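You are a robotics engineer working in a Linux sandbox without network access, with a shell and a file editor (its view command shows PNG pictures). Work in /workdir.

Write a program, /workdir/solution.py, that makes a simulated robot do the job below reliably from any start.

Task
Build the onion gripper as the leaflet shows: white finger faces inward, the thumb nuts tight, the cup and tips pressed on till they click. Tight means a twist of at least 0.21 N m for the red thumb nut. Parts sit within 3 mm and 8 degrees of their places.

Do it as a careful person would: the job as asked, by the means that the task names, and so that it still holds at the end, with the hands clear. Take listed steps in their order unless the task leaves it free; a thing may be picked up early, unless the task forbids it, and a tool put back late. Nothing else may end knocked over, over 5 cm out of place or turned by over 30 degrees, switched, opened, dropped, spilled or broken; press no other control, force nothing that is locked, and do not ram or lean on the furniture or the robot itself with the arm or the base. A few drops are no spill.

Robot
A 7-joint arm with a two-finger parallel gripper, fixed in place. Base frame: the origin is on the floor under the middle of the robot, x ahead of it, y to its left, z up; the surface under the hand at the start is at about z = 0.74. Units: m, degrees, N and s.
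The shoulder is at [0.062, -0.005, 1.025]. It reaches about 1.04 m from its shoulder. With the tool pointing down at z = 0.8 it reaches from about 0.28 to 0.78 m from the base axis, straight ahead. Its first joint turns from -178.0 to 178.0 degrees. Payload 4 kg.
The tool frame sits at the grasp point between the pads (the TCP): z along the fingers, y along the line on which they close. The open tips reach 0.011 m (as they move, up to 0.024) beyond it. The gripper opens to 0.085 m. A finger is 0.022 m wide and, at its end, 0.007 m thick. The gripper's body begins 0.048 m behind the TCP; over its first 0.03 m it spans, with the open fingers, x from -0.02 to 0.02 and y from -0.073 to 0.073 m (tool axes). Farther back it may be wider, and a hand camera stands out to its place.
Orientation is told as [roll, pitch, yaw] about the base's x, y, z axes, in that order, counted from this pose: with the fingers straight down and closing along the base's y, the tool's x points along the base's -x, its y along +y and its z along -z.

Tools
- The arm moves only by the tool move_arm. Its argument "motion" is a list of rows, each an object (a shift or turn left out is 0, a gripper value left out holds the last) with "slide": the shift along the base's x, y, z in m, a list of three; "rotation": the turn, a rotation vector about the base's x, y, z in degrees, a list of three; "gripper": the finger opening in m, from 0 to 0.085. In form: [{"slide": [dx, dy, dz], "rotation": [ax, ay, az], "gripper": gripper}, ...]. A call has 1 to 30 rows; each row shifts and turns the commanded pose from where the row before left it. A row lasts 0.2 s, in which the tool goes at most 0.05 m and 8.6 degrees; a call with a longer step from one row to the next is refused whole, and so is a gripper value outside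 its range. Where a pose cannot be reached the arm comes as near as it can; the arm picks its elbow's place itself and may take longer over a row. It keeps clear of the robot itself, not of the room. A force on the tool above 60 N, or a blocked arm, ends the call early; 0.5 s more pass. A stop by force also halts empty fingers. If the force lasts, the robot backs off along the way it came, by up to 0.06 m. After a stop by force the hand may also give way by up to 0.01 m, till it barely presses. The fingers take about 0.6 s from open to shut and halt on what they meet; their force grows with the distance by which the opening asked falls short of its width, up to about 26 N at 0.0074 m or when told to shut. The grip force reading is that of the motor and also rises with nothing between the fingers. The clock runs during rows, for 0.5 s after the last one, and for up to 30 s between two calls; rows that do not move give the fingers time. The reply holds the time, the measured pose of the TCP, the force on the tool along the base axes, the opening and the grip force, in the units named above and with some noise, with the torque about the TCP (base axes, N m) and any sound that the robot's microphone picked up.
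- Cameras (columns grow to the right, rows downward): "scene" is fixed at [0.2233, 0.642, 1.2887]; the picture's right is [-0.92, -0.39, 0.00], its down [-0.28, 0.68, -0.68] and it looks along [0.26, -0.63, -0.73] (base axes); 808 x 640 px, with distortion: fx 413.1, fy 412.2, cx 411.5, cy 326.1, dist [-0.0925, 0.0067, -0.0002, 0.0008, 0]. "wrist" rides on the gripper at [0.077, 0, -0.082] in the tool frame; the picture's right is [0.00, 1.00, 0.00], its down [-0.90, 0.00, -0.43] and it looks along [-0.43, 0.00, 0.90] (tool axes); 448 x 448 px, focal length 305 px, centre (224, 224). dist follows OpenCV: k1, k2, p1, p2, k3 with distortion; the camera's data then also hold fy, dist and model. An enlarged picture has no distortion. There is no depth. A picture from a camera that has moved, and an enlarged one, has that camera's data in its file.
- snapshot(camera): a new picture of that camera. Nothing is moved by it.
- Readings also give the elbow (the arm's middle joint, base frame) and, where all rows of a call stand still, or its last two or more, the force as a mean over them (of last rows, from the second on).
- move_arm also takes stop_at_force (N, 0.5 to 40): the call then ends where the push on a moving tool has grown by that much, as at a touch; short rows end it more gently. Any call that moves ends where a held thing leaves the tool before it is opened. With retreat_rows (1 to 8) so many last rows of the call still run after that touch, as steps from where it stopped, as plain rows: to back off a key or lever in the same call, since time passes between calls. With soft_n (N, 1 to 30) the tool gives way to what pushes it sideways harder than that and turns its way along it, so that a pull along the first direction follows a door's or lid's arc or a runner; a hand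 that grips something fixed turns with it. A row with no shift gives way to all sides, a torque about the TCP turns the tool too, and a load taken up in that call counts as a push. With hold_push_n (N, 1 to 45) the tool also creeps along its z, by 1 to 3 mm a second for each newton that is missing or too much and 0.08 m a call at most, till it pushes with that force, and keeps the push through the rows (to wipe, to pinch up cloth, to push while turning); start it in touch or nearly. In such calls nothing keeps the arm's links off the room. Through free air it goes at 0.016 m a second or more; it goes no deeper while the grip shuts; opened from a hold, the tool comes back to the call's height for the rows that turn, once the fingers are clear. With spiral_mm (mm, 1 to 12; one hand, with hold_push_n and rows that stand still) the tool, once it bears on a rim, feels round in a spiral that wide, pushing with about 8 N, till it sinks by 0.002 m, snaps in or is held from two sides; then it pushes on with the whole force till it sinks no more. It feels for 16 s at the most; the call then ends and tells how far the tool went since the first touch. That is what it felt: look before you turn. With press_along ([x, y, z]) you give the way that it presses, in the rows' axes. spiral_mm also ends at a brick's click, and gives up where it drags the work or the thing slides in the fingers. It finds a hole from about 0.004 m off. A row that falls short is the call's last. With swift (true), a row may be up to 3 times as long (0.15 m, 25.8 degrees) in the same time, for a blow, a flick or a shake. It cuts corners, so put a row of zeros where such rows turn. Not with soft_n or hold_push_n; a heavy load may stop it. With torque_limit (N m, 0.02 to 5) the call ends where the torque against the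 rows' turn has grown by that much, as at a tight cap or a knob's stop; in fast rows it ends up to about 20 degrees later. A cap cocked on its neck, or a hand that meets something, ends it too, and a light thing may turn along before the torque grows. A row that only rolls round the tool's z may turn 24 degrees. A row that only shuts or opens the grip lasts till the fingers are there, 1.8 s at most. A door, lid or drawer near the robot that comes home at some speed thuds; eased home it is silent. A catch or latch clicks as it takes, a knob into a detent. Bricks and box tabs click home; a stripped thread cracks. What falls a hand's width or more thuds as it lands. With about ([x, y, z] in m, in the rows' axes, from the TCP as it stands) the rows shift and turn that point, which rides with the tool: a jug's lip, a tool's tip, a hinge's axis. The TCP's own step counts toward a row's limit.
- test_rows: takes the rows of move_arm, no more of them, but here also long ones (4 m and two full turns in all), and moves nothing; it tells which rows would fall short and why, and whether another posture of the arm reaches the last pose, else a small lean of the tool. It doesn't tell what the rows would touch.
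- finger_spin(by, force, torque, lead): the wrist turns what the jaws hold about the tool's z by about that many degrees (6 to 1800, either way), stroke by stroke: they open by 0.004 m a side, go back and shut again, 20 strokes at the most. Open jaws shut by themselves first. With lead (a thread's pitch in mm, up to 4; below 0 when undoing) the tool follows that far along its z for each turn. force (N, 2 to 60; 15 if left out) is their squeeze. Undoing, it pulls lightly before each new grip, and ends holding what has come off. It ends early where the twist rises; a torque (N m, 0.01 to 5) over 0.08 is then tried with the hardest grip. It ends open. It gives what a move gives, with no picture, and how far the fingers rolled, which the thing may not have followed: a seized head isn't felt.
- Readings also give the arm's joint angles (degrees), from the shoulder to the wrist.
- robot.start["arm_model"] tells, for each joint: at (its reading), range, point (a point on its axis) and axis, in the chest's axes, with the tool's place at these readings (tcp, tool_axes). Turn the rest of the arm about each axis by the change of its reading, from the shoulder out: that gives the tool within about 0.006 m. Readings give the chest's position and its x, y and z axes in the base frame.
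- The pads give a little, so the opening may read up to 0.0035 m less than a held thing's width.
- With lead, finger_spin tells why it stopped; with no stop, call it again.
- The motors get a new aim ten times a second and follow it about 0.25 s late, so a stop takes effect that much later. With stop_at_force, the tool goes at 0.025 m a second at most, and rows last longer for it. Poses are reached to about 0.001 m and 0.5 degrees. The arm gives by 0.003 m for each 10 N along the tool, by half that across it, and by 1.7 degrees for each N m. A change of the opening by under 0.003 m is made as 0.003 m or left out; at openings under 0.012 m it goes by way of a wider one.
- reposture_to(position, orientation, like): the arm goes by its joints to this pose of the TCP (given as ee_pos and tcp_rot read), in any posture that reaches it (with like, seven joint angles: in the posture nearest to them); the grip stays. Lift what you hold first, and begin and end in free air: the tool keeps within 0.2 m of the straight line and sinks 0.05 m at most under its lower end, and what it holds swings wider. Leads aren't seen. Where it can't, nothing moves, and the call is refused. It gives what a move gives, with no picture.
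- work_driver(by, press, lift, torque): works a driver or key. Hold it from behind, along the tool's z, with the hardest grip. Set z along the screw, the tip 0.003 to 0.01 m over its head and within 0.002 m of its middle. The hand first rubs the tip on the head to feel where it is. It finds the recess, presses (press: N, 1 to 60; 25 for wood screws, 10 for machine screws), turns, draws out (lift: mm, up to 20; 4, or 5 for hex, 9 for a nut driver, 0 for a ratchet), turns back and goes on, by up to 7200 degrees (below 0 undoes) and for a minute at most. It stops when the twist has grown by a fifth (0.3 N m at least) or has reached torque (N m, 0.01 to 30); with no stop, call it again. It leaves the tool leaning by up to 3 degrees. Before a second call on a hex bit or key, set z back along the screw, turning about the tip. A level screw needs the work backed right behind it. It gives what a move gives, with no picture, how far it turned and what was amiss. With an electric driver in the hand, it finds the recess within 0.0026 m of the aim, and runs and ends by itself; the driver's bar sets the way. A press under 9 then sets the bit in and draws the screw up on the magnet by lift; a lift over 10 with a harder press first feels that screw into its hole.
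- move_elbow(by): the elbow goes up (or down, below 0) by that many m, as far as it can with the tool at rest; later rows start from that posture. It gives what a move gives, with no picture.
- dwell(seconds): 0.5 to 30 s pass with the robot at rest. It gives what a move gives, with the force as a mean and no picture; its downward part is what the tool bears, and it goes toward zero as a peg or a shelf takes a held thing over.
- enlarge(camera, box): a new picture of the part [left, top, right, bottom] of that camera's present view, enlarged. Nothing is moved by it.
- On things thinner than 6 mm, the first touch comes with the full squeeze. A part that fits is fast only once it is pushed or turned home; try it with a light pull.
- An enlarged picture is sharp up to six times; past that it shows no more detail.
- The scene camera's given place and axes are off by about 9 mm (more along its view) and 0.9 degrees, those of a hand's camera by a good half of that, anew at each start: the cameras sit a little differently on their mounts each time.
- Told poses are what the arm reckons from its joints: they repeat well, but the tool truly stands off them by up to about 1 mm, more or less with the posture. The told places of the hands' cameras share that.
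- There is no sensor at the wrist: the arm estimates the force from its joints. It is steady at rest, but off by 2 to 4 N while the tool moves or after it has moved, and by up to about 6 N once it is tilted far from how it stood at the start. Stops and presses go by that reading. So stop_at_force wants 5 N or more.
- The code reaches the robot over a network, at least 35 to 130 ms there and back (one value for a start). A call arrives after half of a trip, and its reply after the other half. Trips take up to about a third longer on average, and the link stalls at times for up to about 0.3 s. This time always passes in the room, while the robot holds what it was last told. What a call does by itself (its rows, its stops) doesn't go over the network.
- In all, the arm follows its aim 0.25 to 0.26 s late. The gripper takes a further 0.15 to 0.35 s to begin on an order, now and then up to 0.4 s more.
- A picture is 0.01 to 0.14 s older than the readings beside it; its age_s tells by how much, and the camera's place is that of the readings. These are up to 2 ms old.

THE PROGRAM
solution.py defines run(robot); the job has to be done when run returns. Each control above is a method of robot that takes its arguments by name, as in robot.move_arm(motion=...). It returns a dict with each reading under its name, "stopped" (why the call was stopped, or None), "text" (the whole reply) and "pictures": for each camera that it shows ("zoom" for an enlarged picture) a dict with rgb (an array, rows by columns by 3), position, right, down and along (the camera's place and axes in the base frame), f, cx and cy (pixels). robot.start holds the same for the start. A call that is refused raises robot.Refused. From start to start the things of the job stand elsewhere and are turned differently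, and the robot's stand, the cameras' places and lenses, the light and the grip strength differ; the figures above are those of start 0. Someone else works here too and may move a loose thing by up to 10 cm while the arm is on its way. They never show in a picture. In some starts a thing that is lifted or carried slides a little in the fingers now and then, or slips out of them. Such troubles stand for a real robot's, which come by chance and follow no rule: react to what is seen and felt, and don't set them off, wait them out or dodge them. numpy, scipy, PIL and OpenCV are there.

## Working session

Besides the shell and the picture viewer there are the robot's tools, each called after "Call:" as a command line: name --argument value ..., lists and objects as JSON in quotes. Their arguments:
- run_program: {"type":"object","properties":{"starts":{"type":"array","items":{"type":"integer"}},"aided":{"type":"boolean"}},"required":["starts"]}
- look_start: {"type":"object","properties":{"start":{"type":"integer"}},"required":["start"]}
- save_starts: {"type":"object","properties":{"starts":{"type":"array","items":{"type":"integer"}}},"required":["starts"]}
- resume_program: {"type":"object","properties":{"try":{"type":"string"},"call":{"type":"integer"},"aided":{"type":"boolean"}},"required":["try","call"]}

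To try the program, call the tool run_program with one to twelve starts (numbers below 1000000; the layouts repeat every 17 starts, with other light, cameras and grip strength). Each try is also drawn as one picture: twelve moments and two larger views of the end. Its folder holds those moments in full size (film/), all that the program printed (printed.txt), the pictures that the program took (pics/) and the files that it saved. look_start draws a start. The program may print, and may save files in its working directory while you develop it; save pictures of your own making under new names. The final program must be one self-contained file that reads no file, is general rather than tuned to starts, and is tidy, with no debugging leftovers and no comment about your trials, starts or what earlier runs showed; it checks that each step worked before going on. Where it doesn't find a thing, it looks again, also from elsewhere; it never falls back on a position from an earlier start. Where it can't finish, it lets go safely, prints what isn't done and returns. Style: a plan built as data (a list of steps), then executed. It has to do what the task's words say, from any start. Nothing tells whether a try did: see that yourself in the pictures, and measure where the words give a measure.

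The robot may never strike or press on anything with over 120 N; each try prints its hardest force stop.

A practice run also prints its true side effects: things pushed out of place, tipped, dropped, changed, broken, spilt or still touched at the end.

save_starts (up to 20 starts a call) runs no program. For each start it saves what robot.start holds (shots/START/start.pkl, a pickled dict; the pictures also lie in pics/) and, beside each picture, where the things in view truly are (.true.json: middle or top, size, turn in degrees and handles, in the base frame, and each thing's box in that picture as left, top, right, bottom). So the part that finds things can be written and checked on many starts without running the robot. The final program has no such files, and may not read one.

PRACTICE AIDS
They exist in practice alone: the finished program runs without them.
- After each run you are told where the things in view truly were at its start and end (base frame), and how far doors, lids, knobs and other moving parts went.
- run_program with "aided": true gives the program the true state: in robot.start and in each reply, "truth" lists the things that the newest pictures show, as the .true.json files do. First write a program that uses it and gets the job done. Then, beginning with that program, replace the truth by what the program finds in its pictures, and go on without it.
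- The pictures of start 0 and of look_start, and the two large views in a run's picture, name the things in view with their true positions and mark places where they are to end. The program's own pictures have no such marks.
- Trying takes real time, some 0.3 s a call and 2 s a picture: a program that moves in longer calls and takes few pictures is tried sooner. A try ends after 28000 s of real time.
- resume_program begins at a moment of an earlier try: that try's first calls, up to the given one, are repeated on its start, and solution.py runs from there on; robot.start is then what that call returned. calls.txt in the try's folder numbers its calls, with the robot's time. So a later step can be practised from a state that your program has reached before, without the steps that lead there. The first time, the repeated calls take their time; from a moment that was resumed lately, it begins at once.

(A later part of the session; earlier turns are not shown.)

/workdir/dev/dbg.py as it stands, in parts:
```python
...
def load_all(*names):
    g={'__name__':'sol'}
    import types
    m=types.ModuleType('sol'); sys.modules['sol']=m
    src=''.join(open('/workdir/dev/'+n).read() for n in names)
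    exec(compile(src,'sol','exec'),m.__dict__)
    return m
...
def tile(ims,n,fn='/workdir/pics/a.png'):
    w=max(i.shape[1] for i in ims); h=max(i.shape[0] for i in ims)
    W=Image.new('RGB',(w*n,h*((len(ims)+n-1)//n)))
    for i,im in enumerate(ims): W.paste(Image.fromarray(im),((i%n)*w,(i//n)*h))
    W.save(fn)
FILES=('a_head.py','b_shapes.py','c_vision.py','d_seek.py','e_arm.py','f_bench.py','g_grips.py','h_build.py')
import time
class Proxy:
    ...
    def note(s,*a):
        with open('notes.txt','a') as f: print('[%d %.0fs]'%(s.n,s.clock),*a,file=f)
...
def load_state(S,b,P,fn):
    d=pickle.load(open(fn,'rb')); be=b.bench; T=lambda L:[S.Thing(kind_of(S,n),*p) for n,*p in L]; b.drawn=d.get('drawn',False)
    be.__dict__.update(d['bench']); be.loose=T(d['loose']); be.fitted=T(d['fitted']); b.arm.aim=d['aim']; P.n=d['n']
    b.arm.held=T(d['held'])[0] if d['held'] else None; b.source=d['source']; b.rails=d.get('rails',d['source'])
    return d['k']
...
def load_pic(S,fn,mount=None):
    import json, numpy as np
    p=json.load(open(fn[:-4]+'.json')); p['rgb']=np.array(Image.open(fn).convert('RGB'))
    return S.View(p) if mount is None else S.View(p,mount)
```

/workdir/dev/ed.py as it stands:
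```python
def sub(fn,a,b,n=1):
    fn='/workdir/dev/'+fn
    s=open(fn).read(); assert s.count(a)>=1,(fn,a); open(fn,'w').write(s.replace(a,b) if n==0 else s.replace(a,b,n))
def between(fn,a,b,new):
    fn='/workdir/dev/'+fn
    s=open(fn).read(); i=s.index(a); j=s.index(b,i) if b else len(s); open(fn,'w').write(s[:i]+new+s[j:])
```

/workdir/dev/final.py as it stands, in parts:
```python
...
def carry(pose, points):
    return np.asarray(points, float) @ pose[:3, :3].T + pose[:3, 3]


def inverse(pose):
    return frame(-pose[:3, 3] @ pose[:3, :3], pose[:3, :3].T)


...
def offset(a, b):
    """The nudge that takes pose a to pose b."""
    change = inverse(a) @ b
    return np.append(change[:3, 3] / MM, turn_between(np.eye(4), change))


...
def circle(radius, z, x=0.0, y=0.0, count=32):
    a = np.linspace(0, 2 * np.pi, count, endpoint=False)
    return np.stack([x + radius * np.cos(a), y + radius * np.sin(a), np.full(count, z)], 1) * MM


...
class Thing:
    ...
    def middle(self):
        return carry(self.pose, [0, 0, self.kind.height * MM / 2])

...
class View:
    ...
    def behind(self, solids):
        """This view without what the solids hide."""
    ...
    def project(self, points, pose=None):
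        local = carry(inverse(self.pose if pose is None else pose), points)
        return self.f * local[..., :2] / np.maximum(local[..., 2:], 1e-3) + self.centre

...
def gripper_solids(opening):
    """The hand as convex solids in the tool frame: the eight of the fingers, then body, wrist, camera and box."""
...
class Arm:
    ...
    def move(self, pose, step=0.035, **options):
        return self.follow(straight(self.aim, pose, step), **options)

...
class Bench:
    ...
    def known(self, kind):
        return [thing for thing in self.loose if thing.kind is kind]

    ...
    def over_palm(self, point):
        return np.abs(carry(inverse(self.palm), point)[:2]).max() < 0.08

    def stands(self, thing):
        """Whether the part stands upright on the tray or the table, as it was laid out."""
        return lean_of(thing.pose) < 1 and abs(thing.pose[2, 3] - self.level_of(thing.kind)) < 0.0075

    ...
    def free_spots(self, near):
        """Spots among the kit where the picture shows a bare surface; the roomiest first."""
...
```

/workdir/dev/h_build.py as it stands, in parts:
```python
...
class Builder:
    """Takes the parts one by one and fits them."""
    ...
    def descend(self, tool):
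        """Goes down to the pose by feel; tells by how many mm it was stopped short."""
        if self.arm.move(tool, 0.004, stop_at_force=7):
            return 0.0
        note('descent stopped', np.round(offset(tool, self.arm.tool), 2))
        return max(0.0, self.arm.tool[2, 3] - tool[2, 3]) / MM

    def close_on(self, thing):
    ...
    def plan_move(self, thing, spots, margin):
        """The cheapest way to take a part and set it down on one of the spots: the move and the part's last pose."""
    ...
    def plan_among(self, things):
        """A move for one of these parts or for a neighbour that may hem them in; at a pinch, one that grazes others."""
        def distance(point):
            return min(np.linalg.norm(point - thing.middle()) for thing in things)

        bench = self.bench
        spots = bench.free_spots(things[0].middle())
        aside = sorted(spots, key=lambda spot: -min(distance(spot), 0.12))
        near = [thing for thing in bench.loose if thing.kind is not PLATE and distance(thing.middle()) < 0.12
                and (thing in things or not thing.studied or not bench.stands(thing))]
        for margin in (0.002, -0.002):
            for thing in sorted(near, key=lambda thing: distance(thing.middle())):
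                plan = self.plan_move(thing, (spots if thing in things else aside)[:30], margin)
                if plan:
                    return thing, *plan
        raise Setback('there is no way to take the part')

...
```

```bash
cd /workdir/dev; python3 - <<'EOF'
from ed import sub
sub('h_build.py','''        """Goes down to the pose by feel; tells by how many mm it was stopped short."""
        if self.arm.move(tool, 0.004, stop_at_force=7):
            return 0.0
        note('descent stopped', np.round(offset(tool, self.arm.tool), 2))
        return max(0.0, self.arm.tool[2, 3] - tool[2, 3]) / MM
''','''        """Goes down to the pose by feel; tells by how many mm it was held short of it."""
        unstopped = self.arm.move(tool, 0.004, stop_at_force=7)
        short = max(0.0, self.arm.tool[2, 3] - tool[2, 3]) / MM
        note('descent', unstopped, np.round(offset(tool, self.arm.tool), 2))
        return 0.0 if unstopped and short < 2.5 else short
''')
EOF
cd ..; python3 dev/plist.py runs/055_start11 172 224 2>&1 | tail -30; cat dev/plist.py
```

```text
import sys,glob,json,os
for fn in sorted(glob.glob('/workdir/runs/%s/pics/*.json'%sys.argv[1]),key=lambda f:int(os.path.basename(f).split('_')[0])):
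    n=int(os.path.basename(fn).split('_')[0])
    if 'true' in fn or not int(sys.argv[2])<=n<=int(sys.argv[3]): continue
    d=json.load(open(fn)); print(os.path.basename(fn)[:-5],[round(v,2) for v in d['position']],round(d['f']),end='; ')
```

```bash
cd /workdir; python3 dev/plist.py 055_start11 185 240
```

```text
187_zoom [0.29, 0.51, 1.14] 1797; 190_zoom [0.37, 0.37, 1.16] 1797; 192_zoom [0.51, 0.33, 1.14] 1797; 195_zoom [0.2, 0.53, 1.14] 1797; 198_zoom [0.3, 0.42, 1.16] 1797; 201_zoom [0.44, 0.39, 1.14] 1797; 204_zoom [0.31, 0.44, 1.14] 325; 207_zoom [0.35, 0.43, 1.14] 482; 211_zoom [0.43, 0.37, 1.14] 484; 213_zoom [0.2, 0.53, 1.14] 1797; 216_zoom [0.3, 0.42, 1.16] 1797; 218_zoom [0.44, 0.39, 1.14] 1797; 222_zoom [0.31, 0.44, 1.14] 325; 226_zoom [0.26, 0.46, 1.14] 479; 229_zoom [0.35, 0.41, 1.14] 479; 232_zoom [0.2, 0.53, 1.14] 1797; 235_zoom [0.3, 0.42, 1.16] 1797; 237_zoom [0.44, 0.39, 1.14] 1797; 240_zoom [0.31, 0.44, 1.14] 325; 
```

```bash
cd /workdir; python3 - <<'EOF'
import sys,time; sys.path.insert(0,'/workdir/dev')
from dbg import *
S=load_all(*FILES); S.note=lambda *a:None
import numpy as np, cv2, glob
class R:
    Refused=ValueError
    start=dict(tcp_rot=[0,0,0],ee_pos=[0.3,0.4,1.0],grip_width=0.085,contact_force=[0,0,0],stopped=None)
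class P:n=0
b=S.Builder(R); load_state(S,b,P,'/workdir/runs/055_start11/setback174.pkl')
be=b.bench
v=load_pic(S,'/workdir/runs/055_start11/pics/204_zoom.png',be.mount); v.tool=v.told@S.inverse(S.CAMERA)
v=v.behind([S.carry(v.tool,s) for s in S.gripper_solids(0.085)[:8]])
be.look_down=lambda *a:v
stem=be.known(S.STEM)[0]
spots=be.free_spots(stem.middle()); print(len(spots),np.round(spots,2)[:,:2].tolist())
im=cv2.resize((np.clip(v.rgb,0,1)*255).astype(np.uint8),None,fx=2,fy=2)
for p in v.project(np.array(spots)): cv2.circle(im,tuple(int(x*2) for x in p),4,(255,0,255),-1)
for t in be.loose:
    p=v.project(t.middle()[None])[0]; cv2.circle(im,tuple(int(x*2) for x in p),3,(255,255,0),-1)
tile([im],1)
print([(t.kind.name,np.round(t.middle()[:2],2).tolist(),bool(t.studied)) for t in be.loose if np.linalg.norm(t.middle()-stem.middle())<0.2])
EOF
```

```text
2 [[0.4, 0.36], [0.38, 0.38]]
[('tip', [0.44, 0.46], True), ('tip', [0.4, 0.48], True), ('tip', [0.44, 0.33], False), ('cup', [0.45, 0.41], False), ('finger', [0.43, 0.53], False), ('finger', [0.39, 0.55], False), ('finger', [0.49, 0.47], False), ('tip', [0.4, 0.42], True), ('stem', [0.32, 0.46], True)]
```

View /workdir/pics/a.png

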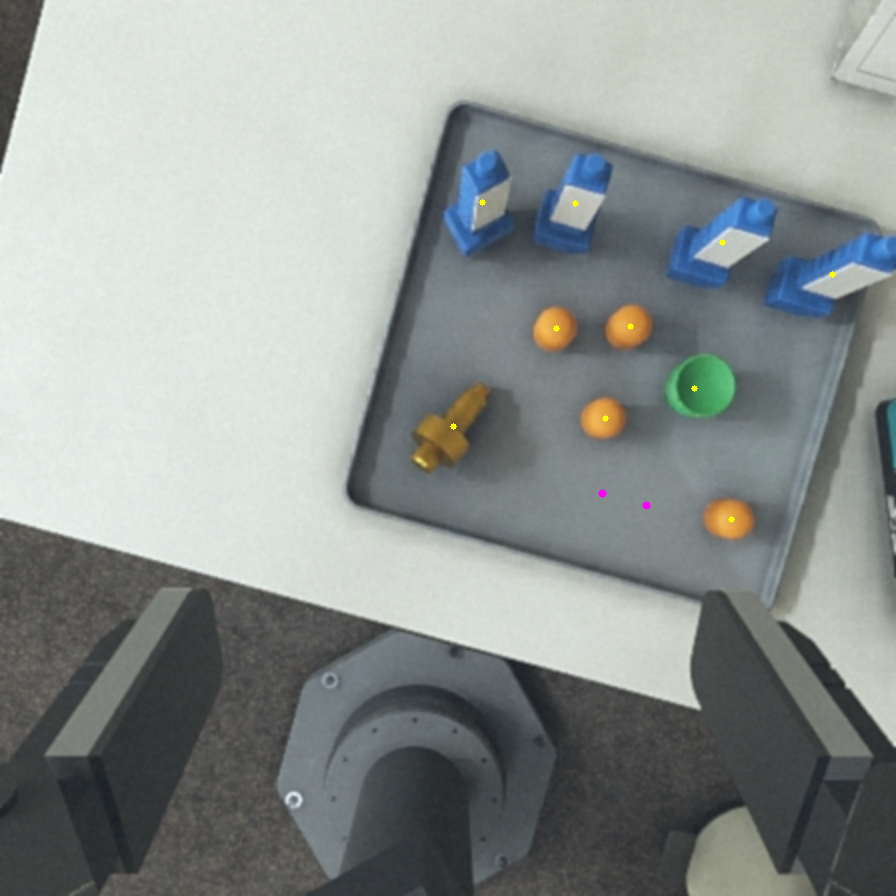

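```bash
cd /workdir/dev; python3 - <<'EOF'
from ed import sub
sub('h_build.py','''        for margin in (0.002, -0.002):
            for thing in sorted(near, key=lambda thing: distance(thing.middle())):
                plan = self.plan_move(thing, (spots if thing in things else aside)[:30], margin)
''','''        for margin, turn_in_place in ((0.002, False), (0.002, True), (-0.002, True)):
            for thing in sorted(near, key=lambda thing: distance(thing.middle())):
                choices = (spots if thing in things else aside)[:30]
                if turn_in_place and not bench.stands(thing) and not bench.over_palm(thing.middle()):
                    choices.append(np.array([*thing.middle()[:2], bench.table + TRAY_FLOOR]))
                plan = self.plan_move(thing, choices, margin)
''')
EOF
cd ..; echo "{'state':'/workdir/runs/055_start11/setback174.pkl','until':2,'recover':True}" > dev/cfg.txt
```

```text
(no output)
```

Call:
resume_program --try "055_start11" --call 174

```text
start 11: the program ran to its end; ended at 446 s after 104 calls; force stops 0; side effects: none; picture: runs/056_start11/film.png
truly, at the start (base frame, m): gripper palm middle [0.59, 0.249, 0.774], turned -21.0 degrees; bellows finger middle [0.39, 0.55, 0.791], turned 0.0 degrees; bellows finger middle [0.433, 0.526, 0.791], turned -45.0 degrees; bellows finger middle [0.492, 0.47, 0.791], turned -45.0 degrees; bellows finger middle [0.536, 0.426, 0.791], turned -45.0 degrees; spacer sleeve middle [0.693, 0.111, 0.751], turned -45.0 degrees; spacer sleeve middle [0.737, 0.067, 0.751], turned -45.0 degrees; spacer sleeve middle [0.781, 0.023, 0.751], turned -45.0 degrees; spacer sleeve middle [0.856, -0.032, 0.751], turned 94.0 degrees; suction stem middle [0.384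, 0.476, 0.775], turned -45.0 degrees; clamp plate middle [0.846, 0.133, 0.761], turned -45.0 degrees; red thumb nut middle [0.652, 0.07, 0.752], turned -45.0 degrees; finger tip middle [0.336, 0.498, 0.756], turned 24.0 degrees; red thumb nut middle [0.696, 0.026, 0.752], turned -45.0 degrees; finger tip middle [0.379, 0.417, 0.756], turned -153.0 degrees; red thumb nut middle [0.74, -0.018, 0.752], turned -45.0 degrees
truly, at the end (base frame, m): gripper palm middle [0.59, 0.249, 0.774], turned -21.0 degrees; bellows finger middle [0.39, 0.55, 0.791], turned 0.0 degrees; bellows finger middle [0.433, 0.526, 0.791], turned -45.0 degrees; bellows finger middle [0.492, 0.47, 0.791], turned -45.0 degrees; bellows finger middle [0.536, 0.426, 0.791], turned -45.0 degrees; spacer sleeve middle [0.693, 0.111, 0.751], turned -45.0 degrees; spacer sleeve middle [0.737, 0.067, 0.751], turned -45.0 degrees; spacer sleeve middle [0.781, 0.023, 0.751], turned -45.0 degrees; spacer sleeve middle [0.856, -0.032, 0.751], turned 94.0 degrees; suction stem middle [0.59, 0.249, 0.795], turned 99.0 degrees; clamp plate middle [0.846, 0.133, 0.761], turned -45.0 degrees; red thumb nut middle [0.652, 0.07, 0.752], turned -45.0 degrees; finger tip middle [0.439, 0.456, 0.756], turned -5.0 degrees; red thumb nut middle [0.696, 0.026, 0.752], turned -45.0 degrees; finger tip middle [0.401, 0.476, 0.756], turned -49.0 degrees; red thumb nut middle [0.74, -0.018, 0.752], turned -45.0 degrees
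real 78 cpu 28
```

```bash
cd /workdir; grep "stand up" runs/056_start11/notes.txt | cut -c1-150; echo "{}" > dev/cfg.txt; python3 dev/build.py; cp dev/final.py solution.py; diff dev/old7/final.py solution.py; awk 'length>120' solution.py | wc -l; python3 -m pyflakes solution.py 2>&1 | head
```

```text
[191 314s] stand up stem [0.32  0.456 0.758] lean 105 cost 172.0 hold 7.0 tool 0 143 -> [0.299 0.477 0.766] 105 0 76
[226 369s] stand up stem [0.316 0.452 0.759] lean 106 cost 14.2 hold 3.4 tool 50 291 -> [0.379 0.372 0.745] 6 50 147
never read: ['__init__', '_']
unused in bed_down {'step'}
unused in get_ready {'step'}
2015 lines; long: []
1481,1484c1481,1484
<         """Goes down to the pose by feel; tells by how many mm it was stopped short."""
<         if self.arm.move(tool, 0.004, stop_at_force=7):
<             return 0.0
<         return max(0.0, self.arm.tool[2, 3] - tool[2, 3]) / MM
---
>         """Goes down to the pose by feel; tells by how many mm it was held short of it."""
>         unstopped = self.arm.move(tool, 0.004, stop_at_force=7)
>         short = max(0.0, self.arm.tool[2, 3] - tool[2, 3]) / MM
>         return 0.0 if unstopped and short < 2.5 else short
1608c1608
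<         for margin in (0.002, -0.002):
---
>         for margin, turn_in_place in ((0.002, False), (0.002, True), (-0.002, True)):
1610c1610,1613
<                 plan = self.plan_move(thing, (spots if thing in things else aside)[:30], margin)
---
>                 choices = (spots if thing in things else aside)[:30]
>                 if turn_in_place and not bench.stands(thing) and not bench.over_palm(thing.middle()):
>                     choices.append(np.array([*thing.middle()[:2], bench.table + TRAY_FLOOR]))
>                 plan = self.plan_move(thing, choices, margin)
1779,1780c1782,1783
<         """Looks whether the plate lies on the sleeves; if it has caught, rubs it down at its highest corner."""
<         arm, bench = self.arm, self.bench
---
>         """Looks whether the plate lies on the sleeves; if it has caught, rubs it home at its highest corner."""
>         bench = self.bench
1782a1786
>         corners = fourfold(np.array([40, 40, PLATE.height]) * MM)
1787,1788c1791,1792
<             spots = carry(pose, fourfold(np.array([40, 40, PLATE.height]) * MM))
<             if agreement > 0.6 and spots[:, 2].max() < seat[2, 3] + (PLATE.height + 4) * MM:
---
>             spots, homes = carry(pose, corners), carry(seat, corners)
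>             if agreement > 0.6 and (spots - homes)[:, 2].max() < 0.004:
1791,1793c1795,1797
<             highest = spots[np.argsort(-spots[:, 2])[(attempt - 1) % 2]]
<             if attempt and agreement > 0.5 and self.touch(highest, seat[2, 3] + PLATE.height * MM):
<                 arm.follow([shifted(arm.aim, *(0.002 * heading(angle))) for angle in range(0, 720, 45)], hold_push_n=8)
---
>             highest = np.argsort(-spots[:, 2])[(attempt - 1) % 2]
>             if attempt and agreement > 0.5:
>                 self.rub_home(spots[highest], homes[highest])
1794a1799,1811
> 
>     def rub_home(self, spot, home):
>         """Presses on a spot of the plate, draws it over its home and round in growing circles, till it is down."""
>         arm = self.arm
>         if not self.touch(spot, home[2]):
>             return
>         centre = (arm.tool[:3, 3] + home - spot)[:2]
>         for radius in (1, 2, 3):
>             middle = shifted(arm.aim, *(centre - arm.aim[:2, 3]))
>             round_it = [shifted(middle, *(radius * MM * heading(angle))) for angle in range(0, 540, 30)]
>             arm.follow([arm.aim] * 2 + straight(arm.aim, middle, 0.001) + round_it, hold_push_n=8)
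>             if arm.tool[2, 3] - tip_reach(0) < home[2] + 0.003:
>                 break
0
python3.13: No module named pyflakes
```

Call:
run_program --starts '[212,213,214,215,216,217,218,219,220,221,222,223]'

```text
start 212: the program ran to its end; ended at 1294 s after 991 calls; force stops 0; side effects: none; picture: runs/057_start212/film.png
truly, at the start (base frame, m): gripper palm middle [0.403, 0.216, 0.774], turned 128.0 degrees; bellows finger middle [0.188, 0.513, 0.791], turned -4.0 degrees; bellows finger middle [0.256, 0.477, 0.791], turned 58.0 degrees; bellows finger middle [0.351, 0.47, 0.791], turned -45.0 degrees; bellows finger middle [0.394, 0.426, 0.791], turned -45.0 degrees; spacer sleeve middle [0.551, 0.111, 0.751], turned -45.0 degrees; spacer sleeve middle [0.595, 0.067, 0.751], turned -45.0 degrees; spacer sleeve middle [0.625, 0.023, 0.751], turned -178.0 degrees; spacer sleeve middle [0.666, -0.025, 0.751], turned 124.0 degrees; suction stem middle [0.319, 0.591, 0.771], turned -54.0 degrees; clamp plate middle [0.705, 0.133, 0.761], turned -45.0 degrees; red thumb nut middle [0.511, 0.069, 0.752], turned -45.0 degrees; finger tip middle [0.286, 0.551, 0.756], turned -174.0 degrees; red thumb nut middle [0.554, 0.026, 0.752], turned -45.0 degrees; finger tip middle [0.298, 0.456, 0.756], turned -176.0 degrees; red thumb nut middle [0.598, -0.018, 0.752], turned -45.0 degrees
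truly, at the end (base frame, m): gripper palm middle [0.403, 0.217, 0.774], turned 128.0 degrees; bellows finger middle [0.433, 0.177, 0.811], turned -142.0 degrees; bellows finger middle [0.372, 0.256, 0.811], turned 38.0 degrees; bellows finger middle [0.364, 0.187, 0.811], turned 128.0 degrees; bellows finger middle [0.442, 0.248, 0.811], turned -52.0 degrees; suction stem middle [0.403, 0.217, 0.795], turned -76.0 degrees; clamp plate middle [0.403, 0.216, 0.793], turned -52.0 degrees; red thumb nut middle [0.484, 0.207, 0.804], turned -111.0 degrees; finger tip middle [0.433, 0.177, 0.862], turned 149.0 degrees; red thumb nut middle [0.393, 0.135, 0.804], turned 2.0 degrees; finger tip middle [0.442, 0.248, 0.862], turned 71.0 degrees; red thumb nut middle [0.413, 0.298, 0.804], turned 3.0 degrees; finger tip middle [0.372, 0.256, 0.862], turned -68.0 degrees; red thumb nut middle [0.321, 0.227, 0.804], turned -88.0 degrees; finger tip middle [0.364, 0.187, 0.862], turned -158.0 degrees; suction cup middle [0.403, 0.217, 0.833], turned -112.0 degrees
The onion gripper is built.

start 213: the program ran to its end; ended at 1270 s after 933 calls; force stops 0; side effects: none; picture: runs/057_start213/film.png
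truly, at the start (base frame, m): gripper palm middle [0.537, 0.247, 0.774], turned -27.0 degrees; bellows finger middle [0.283, 0.491, 0.791], turned 100.0 degrees; bellows finger middle [0.383, 0.522, 0.791], turned -46.0 degrees; bellows finger middle [0.426, 0.477, 0.791], turned -46.0 degrees; bellows finger middle [0.468, 0.432, 0.791], turned -46.0 degrees; spacer sleeve middle [0.622, 0.111, 0.751], turned -45.0 degrees; spacer sleeve middle [0.666, 0.067, 0.751], turned -45.0 degrees; spacer sleeve middle [0.71, 0.007, 0.751], turned -134.0 degrees; spacer sleeve middle [0.752, -0.007, 0.751], turned -165.0 degrees; suction stem middle [0.338, 0.462, 0.775], turned 65.0 degrees; clamp plate middle [0.776, 0.133, 0.761], turned -45.0 degrees; red thumb nut middle [0.581, 0.07, 0.752], turned -45.0 degrees; finger tip middle [0.239, 0.471, 0.756], turned -46.0 degrees; red thumb nut middle [0.625, 0.026, 0.752], turned -45.0 degrees; finger tip middle [0.319, 0.548, 0.756], turned 10.0 degrees; red thumb nut middle [0.669, -0.018, 0.752], turned -45.0 degrees
truly, at the end (base frame, m): gripper palm middle [0.536, 0.247, 0.774], turned -27.0 degrees; bellows finger middle [0.492, 0.269, 0.811], turned 63.0 degrees; bellows finger middle [0.514, 0.202, 0.811], turned 153.0 degrees; bellows finger middle [0.559, 0.291, 0.811], turned -27.0 degrees; bellows finger middle [0.581, 0.223, 0.811], turned -118.0 degrees; suction stem middle [0.536, 0.246, 0.795], turned 68.0 degrees; clamp plate middle [0.536, 0.247, 0.793], turned 62.0 degrees; red thumb nut middle [0.561, 0.168, 0.804], turned 33.0 degrees; finger tip middle [0.514, 0.202, 0.862], turned -146.0 degrees; red thumb nut middle [0.458, 0.222, 0.804], turned -56.0 degrees; finger tip middle [0.559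, 0.291, 0.862], turned -80.0 degrees; red thumb nut middle [0.614, 0.271, 0.804], turned -57.0 degrees; finger tip middle [0.492, 0.269, 0.862], turned -48.0 degrees; red thumb nut middle [0.511, 0.325, 0.804], turned 35.0 degrees; finger tip middle [0.581, 0.223, 0.862], turned -29.0 degrees; suction cup middle [0.536, 0.246, 0.833], turned -74.0 degrees
The onion gripper is built.

start 214: the program ran to its end; ended at 1312 s after 937 calls; force stops 0; side effects: none; picture: runs/057_start214/film.png
truly, at the start (base frame, m): gripper palm middle [0.548, 0.135, 0.774], turned 37.0 degrees; bellows finger middle [0.445, 0.473, 0.787], turned -28.0 degrees; bellows finger middle [0.392, 0.398, 0.791], turned -164.0 degrees; bellows finger middle [0.457, 0.364, 0.791], turned -45.0 degrees; bellows finger middle [0.5, 0.32, 0.791], turned -45.0 degrees; spacer sleeve middle [0.658, 0.005, 0.751], turned -45.0 degrees; spacer sleeve middle [0.701, -0.039, 0.751], turned -45.0 degrees; spacer sleeve middle [0.804, -0.153, 0.751], turned 88.0 degrees; spacer sleeve middle [0.711, -0.075, 0.751], turned -150.0 degrees; suction stem middle [0.315, 0.373, 0.775], turned -4.0 degrees; clamp plate middle [0.811, 0.026, 0.761], turned -45.0 degrees; red thumb nut middle [0.617, -0.037, 0.752], turned -45.0 degrees; finger tip middle [0.27, 0.352, 0.756], turned -45.0 degrees; red thumb nut middle [0.66, -0.08, 0.752], turned -45.0 degrees; finger tip middle [0.365, 0.332, 0.756], turned 95.0 degrees; red thumb nut middle [0.704, -0.124, 0.752], turned -45.0 degrees
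truly, at the end (base frame, m): gripper palm middle [0.548, 0.135, 0.774], turned 36.0 degrees; bellows finger middle [0.577, 0.094, 0.811], turned -144.0 degrees; bellows finger middle [0.518, 0.175, 0.811], turned 36.0 degrees; bellows finger middle [0.588, 0.164, 0.811], turned -54.0 degrees; bellows finger middle [0.507, 0.105, 0.811], turned 126.0 degrees; suction stem middle [0.547, 0.135, 0.795], turned -43.0 degrees; clamp plate middle [0.547, 0.134, 0.793], turned 36.0 degrees; red thumb nut middle [0.56, 0.216, 0.804], turned 13.0 degrees; finger tip middle [0.588, 0.164, 0.862], turned -165.0 degrees; red thumb nut middle [0.467, 0.147, 0.804], turned -74.0 degrees; finger tip middle [0.518, 0.175, 0.862], turned 86.0 degrees; red thumb nut middle [0.535, 0.054, 0.804], turned 30.0 degrees; finger tip middle [0.577, 0.094, 0.862], turned -54.0 degrees; red thumb nut middle [0.629, 0.122, 0.804], turned -68.0 degrees; finger tip middle [0.507, 0.105, 0.862], turned -128.0 degrees; suction cup middle [0.547, 0.135, 0.833], turned -98.0 degrees
sleeve 4 on: the sleeve is not gripped squarely
The onion gripper is built.

start 215: the program ran to its end; ended at 1450 s after 1042 calls; force stops 0; side effects: none; picture: runs/057_start215/film.png
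truly, at the start (base frame, m): gripper palm middle [0.59, 0.249, 0.774], turned -21.0 degrees; bellows finger middle [0.39, 0.55, 0.791], turned 0.0 degrees; bellows finger middle [0.433, 0.526, 0.791], turned -45.0 degrees; bellows finger middle [0.492, 0.47, 0.791], turned -45.0 degrees; bellows finger middle [0.536, 0.426, 0.791], turned -45.0 degrees; spacer sleeve middle [0.693, 0.111, 0.751], turned -45.0 degrees; spacer sleeve middle [0.737, 0.067, 0.751], turned -45.0 degrees; spacer sleeve middle [0.781, 0.023, 0.751], turned -45.0 degrees; spacer sleeve middle [0.856, -0.032, 0.751], turned 94.0 degrees; suction stem middle [0.384, 0.476, 0.775], turned -45.0 degrees; clamp plate middle [0.846, 0.133, 0.761], turned -45.0 degrees; red thumb nut middle [0.652, 0.07, 0.752], turned -45.0 degrees; finger tip middle [0.336, 0.498, 0.756], turned 24.0 degrees; red thumb nut middle [0.696, 0.026, 0.752], turned -45.0 degrees; finger tip middle [0.379, 0.417, 0.756], turned -153.0 degrees; red thumb nut middle [0.74, -0.018, 0.752], turned -45.0 degrees
truly, at the end (base frame, m): gripper palm middle [0.59, 0.249, 0.774], turned -22.0 degrees; bellows finger middle [0.544, 0.268, 0.811], turned 68.0 degrees; bellows finger middle [0.636, 0.231, 0.811], turned -111.0 degrees; bellows finger middle [0.609, 0.296, 0.811], turned -22.0 degrees; bellows finger middle [0.572, 0.203, 0.811], turned 158.0 degrees; suction stem middle [0.589, 0.25, 0.795], turned -82.0 degrees; clamp plate middle [0.589, 0.249, 0.793], turned -22.0 degrees; red thumb nut middle [0.557, 0.325, 0.804], turned 25.0 degrees; finger tip middle [0.636, 0.231, 0.862], turned 33.0 degrees; red thumb nut middle [0.514, 0.217, 0.804], turned -46.0 degrees; finger tip middle [0.544, 0.268, 0.862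], turned -145.0 degrees; red thumb nut middle [0.665, 0.282, 0.804], turned -42.0 degrees; finger tip middle [0.572, 0.203, 0.862], turned -112.0 degrees; red thumb nut middle [0.622, 0.174, 0.804], turned 28.0 degrees; finger tip middle [0.609, 0.296, 0.862], turned -112.0 degrees; suction cup middle [0.589, 0.25, 0.833], turned -67.0 degrees
sleeve 4 on: the sleeve is not gripped squarely
sleeve 4 on: the sleeve was missed
sleeve 4 on: the sleeve was missed
The onion gripper is built.

start 216: the program ran to its end; ended at 1257 s after 912 calls; force stops 0; side effects: none; picture: runs/057_start216/film.png
truly, at the start (base frame, m): gripper palm middle [0.461, 0.28, 0.774], turned 146.0 degrees; bellows finger middle [0.292, 0.586, 0.791], turned 1.0 degrees; bellows finger middle [0.406, 0.605, 0.791], turned -57.0 degrees; bellows finger middle [0.421, 0.54, 0.791], turned -45.0 degrees; bellows finger middle [0.465, 0.496, 0.791], turned -45.0 degrees; spacer sleeve middle [0.611, 0.168, 0.751], turned -44.0 degrees; spacer sleeve middle [0.656, 0.125, 0.751], turned -44.0 degrees; spacer sleeve middle [0.678, 0.08, 0.751], turned 132.0 degrees; spacer sleeve middle [0.746, 0.039, 0.751], turned -44.0 degrees; suction stem middle [0.31, 0.52, 0.775], turned 170.0 degrees; clamp plate middle [0.764, 0.193, 0.761], turned -44.0 degrees; red thumb nut middle [0.571, 0.126, 0.752], turned -44.0 degrees; finger tip middle [0.361, 0.696, 0.752], turned -86.0 degrees; red thumb nut middle [0.616, 0.083, 0.752], turned -44.0 degrees; finger tip middle [0.314, 0.641, 0.756], turned -13.0 degrees; red thumb nut middle [0.661, 0.04, 0.752], turned -44.0 degrees
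truly, at the end (base frame, m): gripper palm middle [0.461, 0.279, 0.774], turned 146.0 degrees; bellows finger middle [0.42, 0.307, 0.811], turned 56.0 degrees; bellows finger middle [0.433, 0.237, 0.811], turned 146.0 degrees; bellows finger middle [0.49, 0.32, 0.811], turned -35.0 degrees; bellows finger middle [0.503, 0.251, 0.811], turned -125.0 degrees; suction stem middle [0.461, 0.278, 0.795], turned 151.0 degrees; clamp plate middle [0.461, 0.278, 0.793], turned 55.0 degrees; red thumb nut middle [0.38, 0.264, 0.804], turned -86.0 degrees; finger tip middle [0.433, 0.237, 0.862], turned -176.0 degrees; red thumb nut middle [0.476, 0.198, 0.804], turned -5.0 degrees; finger tip middle [0.42, 0.307, 0.862], turned -32.0 degrees; red thumb nut middle [0.446, 0.36, 0.804], turned 22.0 degrees; finger tip middle [0.503, 0.251, 0.862], turned -49.0 degrees; red thumb nut middle [0.542, 0.294, 0.804], turned -69.0 degrees; finger tip middle [0.49, 0.32, 0.862], turned -124.0 degrees; suction cup middle [0.461, 0.278, 0.833], turned -94.0 degrees
The onion gripper is built.

start 217: the program ran to its end; ended at 1238 s after 903 calls; force stops 0; side effects: none; picture: runs/057_start217/film.png
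truly, at the start (base frame, m): gripper palm middle [0.473, 0.261, 0.774], turned -165.0 degrees; bellows finger middle [0.302, 0.524, 0.791], turned 126.0 degrees; bellows finger middle [0.215, 0.545, 0.791], turned 45.0 degrees; bellows finger middle [0.346, 0.486, 0.791], turned -47.0 degrees; bellows finger middle [0.389, 0.441, 0.791], turned -47.0 degrees; spacer sleeve middle [0.551, 0.111, 0.751], turned -45.0 degrees; spacer sleeve middle [0.595, 0.067, 0.751], turned -45.0 degrees; spacer sleeve middle [0.639, 0.023, 0.751], turned -45.0 degrees; spacer sleeve middle [0.681, -0.046, 0.751], turned -133.0 degrees; suction stem middle [0.239, 0.496, 0.775], turned -47.0 degrees; clamp plate middle [0.705, 0.133, 0.761], turned -45.0 degrees; red thumb nut middle [0.511, 0.069, 0.752], turned -45.0 degrees; finger tip middle [0.266, 0.457, 0.756], turned 67.0 degrees; red thumb nut middle [0.554, 0.026, 0.752], turned -45.0 degrees; finger tip middle [0.19, 0.483, 0.756], turned -37.0 degrees; red thumb nut middle [0.598, -0.018, 0.752], turned -45.0 degrees
truly, at the end (base frame, m): gripper palm middle [0.472, 0.261, 0.774], turned -165.0 degrees; bellows finger middle [0.423, 0.249, 0.811], turned 105.0 degrees; bellows finger middle [0.459, 0.31, 0.811], turned 15.0 degrees; bellows finger middle [0.484, 0.213, 0.811], turned -165.0 degrees; bellows finger middle [0.52, 0.274, 0.811], turned -75.0 degrees; suction stem middle [0.471, 0.261, 0.795], turned -107.0 degrees; clamp plate middle [0.471, 0.262, 0.793], turned -75.0 degrees; red thumb nut middle [0.543, 0.22, 0.804], turned -140.0 degrees; finger tip middle [0.484, 0.213, 0.862], turned 21.0 degrees; red thumb nut middle [0.431, 0.19, 0.804], turned -19.0 degrees; finger tip middle [0.52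, 0.274, 0.862], turned -7.0 degrees; red thumb nut middle [0.513, 0.332, 0.804], turned -24.0 degrees; finger tip middle [0.423, 0.249, 0.862], turned -2.0 degrees; red thumb nut middle [0.401, 0.302, 0.804], turned -113.0 degrees; finger tip middle [0.459, 0.31, 0.862], turned -97.0 degrees; suction cup middle [0.471, 0.261, 0.833], turned -77.0 degrees
The onion gripper is built.

start 218: the program ran to its end; ended at 1209 s after 931 calls; force stops 0; side effects: none; picture: runs/057_start218/film.png
truly, at the start (base frame, m): gripper palm middle [0.458, -0.229, 0.774], turned -98.0 degrees; bellows finger middle [0.572, 0.104, 0.791], turned -80.0 degrees; bellows finger middle [0.545, 0.052, 0.791], turned -90.0 degrees; bellows finger middle [0.545, -0.01, 0.791], turned -90.0 degrees; bellows finger middle [0.544, -0.072, 0.791], turned -90.0 degrees; spacer sleeve middle [0.418, -0.412, 0.751], turned -90.0 degrees; spacer sleeve middle [0.418, -0.474, 0.751], turned -90.0 degrees; spacer sleeve middle [0.418, -0.536, 0.751], turned -90.0 degrees; spacer sleeve middle [0.425, -0.627, 0.751], turned 99.0 degrees; suction stem middle [0.47, 0.127, 0.775], turned -143.0 degrees; clamp plate middle [0.542, -0.505, 0.761], turned -90.0 degrees; red thumb nut middle [0.36, -0.412, 0.752], turned -90.0 degrees; finger tip middle [0.396, 0.055, 0.756], turned 177.0 degrees; red thumb nut middle [0.36, -0.474, 0.752], turned -90.0 degrees; finger tip middle [0.463, 0.067, 0.756], turned 111.0 degrees; red thumb nut middle [0.36, -0.536, 0.752], turned -90.0 degrees
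truly, at the end (base frame, m): gripper palm middle [0.457, -0.229, 0.774], turned -99.0 degrees; bellows finger middle [0.449, -0.278, 0.811], turned 172.0 degrees; bellows finger middle [0.407, -0.222, 0.811], turned 81.0 degrees; bellows finger middle [0.506, -0.237, 0.811], turned -98.0 degrees; bellows finger middle [0.464, -0.18, 0.811], turned -9.0 degrees; suction stem middle [0.456, -0.229, 0.795], turned 178.0 degrees; clamp plate middle [0.456, -0.229, 0.793], turned -9.0 degrees; red thumb nut middle [0.505, -0.295, 0.804], turned -118.0 degrees; finger tip middle [0.449, -0.278, 0.862], turned 154.0 degrees; red thumb nut middle [0.391, -0.278, 0.804], turned -23.0 degrees; finger tip middle [0.407, -0.222, 0.862], turned -2.0 degrees; red thumb nut middle [0.522, -0.181, 0.804], turned -17.0 degrees; finger tip middle [0.506, -0.237, 0.862], turned 171.0 degrees; red thumb nut middle [0.408, -0.163, 0.804], turned -115.0 degrees; finger tip middle [0.464, -0.18, 0.862], turned -84.0 degrees; suction cup middle [0.456, -0.229, 0.833], turned -144.0 degrees
The onion gripper is built.

start 219: the program ran to its end; ended at 1244 s after 930 calls; force stops 0; side effects: none; picture: runs/057_start219/film.png
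truly, at the start (base frame, m): gripper palm middle [0.605, 0.169, 0.774], turned -147.0 degrees; bellows finger middle [0.386, 0.403, 0.791], turned 148.0 degrees; bellows finger middle [0.484, 0.5, 0.791], turned -40.0 degrees; bellows finger middle [0.532, 0.46, 0.791], turned -40.0 degrees; bellows finger middle [0.579, 0.421, 0.791], turned -40.0 degrees; spacer sleeve middle [0.728, 0.075, 0.751], turned -45.0 degrees; spacer sleeve middle [0.772, 0.031, 0.751], turned -45.0 degrees; spacer sleeve middle [0.796, -0.006, 0.751], turned -92.0 degrees; spacer sleeve middle [0.837, -0.049, 0.751], turned -116.0 degrees; suction stem middle [0.443, 0.432, 0.775], turned -125.0 degrees; clamp plate middle [0.882, 0.097, 0.761], turned -45.0 degrees; red thumb nut middle [0.687, 0.034, 0.752], turned -45.0 degrees; finger tip middle [0.435, 0.54, 0.756], turned -129.0 degrees; red thumb nut middle [0.731, -0.01, 0.752], turned -45.0 degrees; finger tip middle [0.399, 0.507, 0.756], turned 0.0 degrees; red thumb nut middle [0.775, -0.054, 0.752], turned -45.0 degrees
truly, at the end (base frame, m): gripper palm middle [0.605, 0.169, 0.774], turned -148.0 degrees; bellows finger middle [0.579, 0.211, 0.811], turned 32.0 degrees; bellows finger middle [0.564, 0.142, 0.811], turned 122.0 degrees; bellows finger middle [0.648, 0.196, 0.811], turned -58.0 degrees; bellows finger middle [0.632, 0.127, 0.811], turned -147.0 degrees; suction stem middle [0.605, 0.169, 0.795], turned -152.0 degrees; clamp plate middle [0.605, 0.169, 0.793], turned 32.0 degrees; red thumb nut middle [0.587, 0.089, 0.804], turned -10.0 degrees; finger tip middle [0.564, 0.142, 0.862], turned 113.0 degrees; red thumb nut middle [0.623, 0.249, 0.804], turned -2.0 degrees; finger tip middle [0.579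, 0.211, 0.862], turned -28.0 degrees; red thumb nut middle [0.525, 0.187, 0.804], turned -94.0 degrees; finger tip middle [0.648, 0.196, 0.862], turned -143.0 degrees; red thumb nut middle [0.685, 0.151, 0.804], turned 67.0 degrees; finger tip middle [0.632, 0.127, 0.862], turned -37.0 degrees; suction cup middle [0.605, 0.169, 0.833], turned -97.0 degrees
The onion gripper is built.

start 220: the program ran to its end; ended at 1459 s after 1079 calls; force stops 0; side effects: none; picture: runs/057_start220/film.png
truly, at the start (base frame, m): gripper palm middle [0.583, 0.4, 0.774], turned -34.0 degrees; bellows finger middle [0.331, 0.655, 0.791], turned 53.0 degrees; bellows finger middle [0.421, 0.61, 0.791], turned -48.0 degrees; bellows finger middle [0.457, 0.576, 0.791], turned -45.0 degrees; bellows finger middle [0.5, 0.532, 0.791], turned -45.0 degrees; spacer sleeve middle [0.658, 0.217, 0.751], turned -45.0 degrees; spacer sleeve middle [0.701, 0.173, 0.751], turned -45.0 degrees; spacer sleeve middle [0.763, 0.107, 0.751], turned 116.0 degrees; spacer sleeve middle [0.789, 0.085, 0.751], turned -45.0 degrees; suction stem middle [0.278, 0.598, 0.775], turned 61.0 degrees; clamp plate middle [0.811, 0.239, 0.761], turned -45.0 degrees; red thumb nut middle [0.617, 0.176, 0.752], turned -45.0 degrees; finger tip middle [0.343, 0.527, 0.756], turned 153.0 degrees; red thumb nut middle [0.66, 0.132, 0.752], turned -45.0 degrees; finger tip middle [0.408, 0.68, 0.756], turned -112.0 degrees; red thumb nut middle [0.704, 0.088, 0.752], turned -45.0 degrees
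truly, at the end (base frame, m): gripper palm middle [0.583, 0.4, 0.774], turned -34.0 degrees; bellows finger middle [0.612, 0.441, 0.811], turned -34.0 degrees; bellows finger middle [0.556, 0.359, 0.811], turned 146.0 degrees; bellows finger middle [0.542, 0.428, 0.811], turned 56.0 degrees; bellows finger middle [0.625, 0.372, 0.811], turned -124.0 degrees; suction stem middle [0.584, 0.399, 0.795], turned 27.0 degrees; clamp plate middle [0.584, 0.4, 0.793], turned 56.0 degrees; red thumb nut middle [0.664, 0.415, 0.804], turned -84.0 degrees; finger tip middle [0.625, 0.372, 0.862], turned 153.0 degrees; red thumb nut middle [0.503, 0.384, 0.804], turned -78.0 degrees; finger tip middle [0.556, 0.359, 0.862], turned 153.0 degrees; red thumb nut middle [0.568, 0.48, 0.804], turned -2.0 degrees; finger tip middle [0.612, 0.441, 0.862], turned -66.0 degrees; red thumb nut middle [0.599, 0.319, 0.804], turned -10.0 degrees; finger tip middle [0.542, 0.428, 0.862], turned -34.0 degrees; suction cup middle [0.584, 0.399, 0.833], turned -93.0 degrees
finger 1 in: the finger is not gripped squarely
The onion gripper is built.

start 221: the program ran to its end; ended at 1294 s after 963 calls; force stops 0; side effects: none; picture: runs/057_start221/film.png
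truly, at the start (base frame, m): gripper palm middle [0.466, 0.235, 0.774], turned -60.0 degrees; bellows finger middle [0.314, 0.528, 0.791], turned 67.0 degrees; bellows finger middle [0.218, 0.472, 0.791], turned -65.0 degrees; bellows finger middle [0.34, 0.473, 0.791], turned -40.0 degrees; bellows finger middle [0.387, 0.433, 0.791], turned -40.0 degrees; spacer sleeve middle [0.551, 0.111, 0.751], turned -45.0 degrees; spacer sleeve middle [0.595, 0.067, 0.751], turned -45.0 degrees; spacer sleeve middle [0.622, 0.039, 0.751], turned -150.0 degrees; spacer sleeve middle [0.683, -0.021, 0.751], turned -45.0 degrees; suction stem middle [0.301, 0.589, 0.771], turned -46.0 degrees; clamp plate middle [0.705, 0.133, 0.761], turned -45.0 degrees; red thumb nut middle [0.511, 0.069, 0.752], turned -45.0 degrees; finger tip middle [0.276, 0.455, 0.756], turned 131.0 degrees; red thumb nut middle [0.554, 0.026, 0.752], turned -45.0 degrees; finger tip middle [0.194, 0.52, 0.756], turned -85.0 degrees; red thumb nut middle [0.598, -0.018, 0.752], turned -45.0 degrees
truly, at the end (base frame, m): gripper palm middle [0.463, 0.231, 0.774], turned -59.0 degrees; bellows finger middle [0.437, 0.274, 0.811], turned 31.0 degrees; bellows finger middle [0.42, 0.205, 0.811], turned 121.0 degrees; bellows finger middle [0.489, 0.188, 0.811], turned -149.0 degrees; bellows finger middle [0.506, 0.257, 0.811], turned -59.0 degrees; suction stem middle [0.462, 0.231, 0.795], turned -89.0 degrees; clamp plate middle [0.463, 0.231, 0.793], turned -59.0 degrees; red thumb nut middle [0.543, 0.212, 0.804], turned -111.0 degrees; finger tip middle [0.42, 0.205, 0.862], turned 10.0 degrees; red thumb nut middle [0.443, 0.151, 0.804], turned 1.0 degrees; finger tip middle [0.506, 0.257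, 0.862], turned 144.0 degrees; red thumb nut middle [0.482, 0.311, 0.804], turned 0.0 degrees; finger tip middle [0.437, 0.274, 0.862], turned -70.0 degrees; red thumb nut middle [0.383, 0.251, 0.804], turned -91.0 degrees; finger tip middle [0.489, 0.188, 0.862], turned -71.0 degrees; suction cup middle [0.462, 0.231, 0.833], turned -129.0 degrees
sleeve 3 on: the sleeve does not sit in its place
The onion gripper is built.

start 222: the program ran to its end; ended at 1254 s after 922 calls; force stops 0; side effects: none; picture: runs/057_start222/film.png
truly, at the start (base frame, m): gripper palm middle [0.458, 0.256, 0.774], turned -164.0 degrees; bellows finger middle [0.292, 0.625, 0.791], turned 50.0 degrees; bellows finger middle [0.318, 0.543, 0.791], turned 146.0 degrees; bellows finger middle [0.386, 0.505, 0.791], turned -45.0 degrees; bellows finger middle [0.43, 0.461, 0.791], turned -45.0 degrees; spacer sleeve middle [0.587, 0.146, 0.751], turned -45.0 degrees; spacer sleeve middle [0.631, 0.102, 0.751], turned -45.0 degrees; spacer sleeve middle [0.65, 0.066, 0.751], turned -71.0 degrees; spacer sleeve middle [0.718, 0.014, 0.751], turned -45.0 degrees; suction stem middle [0.237, 0.524, 0.775], turned -102.0 degrees; clamp plate middle [0.74, 0.168, 0.761], turned -45.0 degrees; red thumb nut middle [0.546, 0.105, 0.752], turned -45.0 degrees; finger tip middle [0.327, 0.484, 0.756], turned -156.0 degrees; red thumb nut middle [0.59, 0.061, 0.752], turned -45.0 degrees; finger tip middle [0.217, 0.462, 0.756], turned -78.0 degrees; red thumb nut middle [0.634, 0.017, 0.752], turned -45.0 degrees
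truly, at the end (base frame, m): gripper palm middle [0.458, 0.256, 0.774], turned -164.0 degrees; bellows finger middle [0.444, 0.304, 0.811], turned 16.0 degrees; bellows finger middle [0.471, 0.208, 0.811], turned -164.0 degrees; bellows finger middle [0.506, 0.27, 0.811], turned -74.0 degrees; bellows finger middle [0.41, 0.242, 0.811], turned 106.0 degrees; suction stem middle [0.458, 0.255, 0.795], turned -145.0 degrees; clamp plate middle [0.458, 0.256, 0.793], turned 16.0 degrees; red thumb nut middle [0.386, 0.295, 0.804], turned -133.0 degrees; finger tip middle [0.444, 0.304, 0.862], turned 159.0 degrees; red thumb nut middle [0.53, 0.216, 0.804], turned -121.0 degrees; finger tip middle [0.41, 0.242, 0.862], turned -50.0 degrees; red thumb nut middle [0.497, 0.327, 0.804], turned -27.0 degrees; finger tip middle [0.506, 0.27, 0.862], turned 1.0 degrees; red thumb nut middle [0.418, 0.184, 0.804], turned -27.0 degrees; finger tip middle [0.471, 0.208, 0.862], turned -90.0 degrees; suction cup middle [0.458, 0.255, 0.833], turned -59.0 degrees
The onion gripper is built.

start 223: the program ran to its end; ended at 1328 s after 965 calls; force stops 0; side effects: none; picture: runs/057_start223/film.png
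truly, at the start (base frame, m): gripper palm middle [0.571, 0.299, 0.774], turned 29.0 degrees; bellows finger middle [0.256, 0.5, 0.791], turned -88.0 degrees; bellows finger middle [0.435, 0.586, 0.791], turned -71.0 degrees; bellows finger middle [0.449, 0.523, 0.791], turned -43.0 degrees; bellows finger middle [0.494, 0.481, 0.791], turned -43.0 degrees; spacer sleeve middle [0.658, 0.146, 0.751], turned -45.0 degrees; spacer sleeve middle [0.701, 0.102, 0.751], turned -45.0 degrees; spacer sleeve middle [0.732, 0.042, 0.751], turned -68.0 degrees; spacer sleeve middle [0.809, -0.008, 0.751], turned 71.0 degrees; suction stem middle [0.292, 0.537, 0.775], turned 142.0 degrees; clamp plate middle [0.811, 0.168, 0.761], turned -45.0 degrees; red thumb nut middle [0.617, 0.105, 0.752], turned -45.0 degrees; finger tip middle [0.369, 0.488, 0.756], turned 48.0 degrees; red thumb nut middle [0.66, 0.061, 0.752], turned -45.0 degrees; finger tip middle [0.354, 0.583, 0.756], turned 0.0 degrees; red thumb nut middle [0.704, 0.017, 0.752], turned -45.0 degrees
truly, at the end (base frame, m): gripper palm middle [0.57, 0.299, 0.774], turned 28.0 degrees; bellows finger middle [0.527, 0.275, 0.811], turned 119.0 degrees; bellows finger middle [0.594, 0.255, 0.811], turned -151.0 degrees; bellows finger middle [0.615, 0.323, 0.811], turned -62.0 degrees; bellows finger middle [0.547, 0.343, 0.811], turned 29.0 degrees; suction stem middle [0.57, 0.298, 0.795], turned 107.0 degrees; clamp plate middle [0.57, 0.299, 0.793], turned 28.0 degrees; red thumb nut middle [0.492, 0.322, 0.804], turned -122.0 degrees; finger tip middle [0.615, 0.323, 0.862], turned 105.0 degrees; red thumb nut middle [0.649, 0.276, 0.804], turned -100.0 degrees; finger tip middle [0.527, 0.275,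 0.862], turned 57.0 degrees; red thumb nut middle [0.594, 0.378, 0.804], turned -9.0 degrees; finger tip middle [0.594, 0.255, 0.862], turned -75.0 degrees; red thumb nut middle [0.547, 0.221, 0.804], turned 0.0 degrees; finger tip middle [0.547, 0.343, 0.862], turned -60.0 degrees; suction cup middle [0.57, 0.298, 0.833], turned 15.0 degrees
The onion gripper is built.
```

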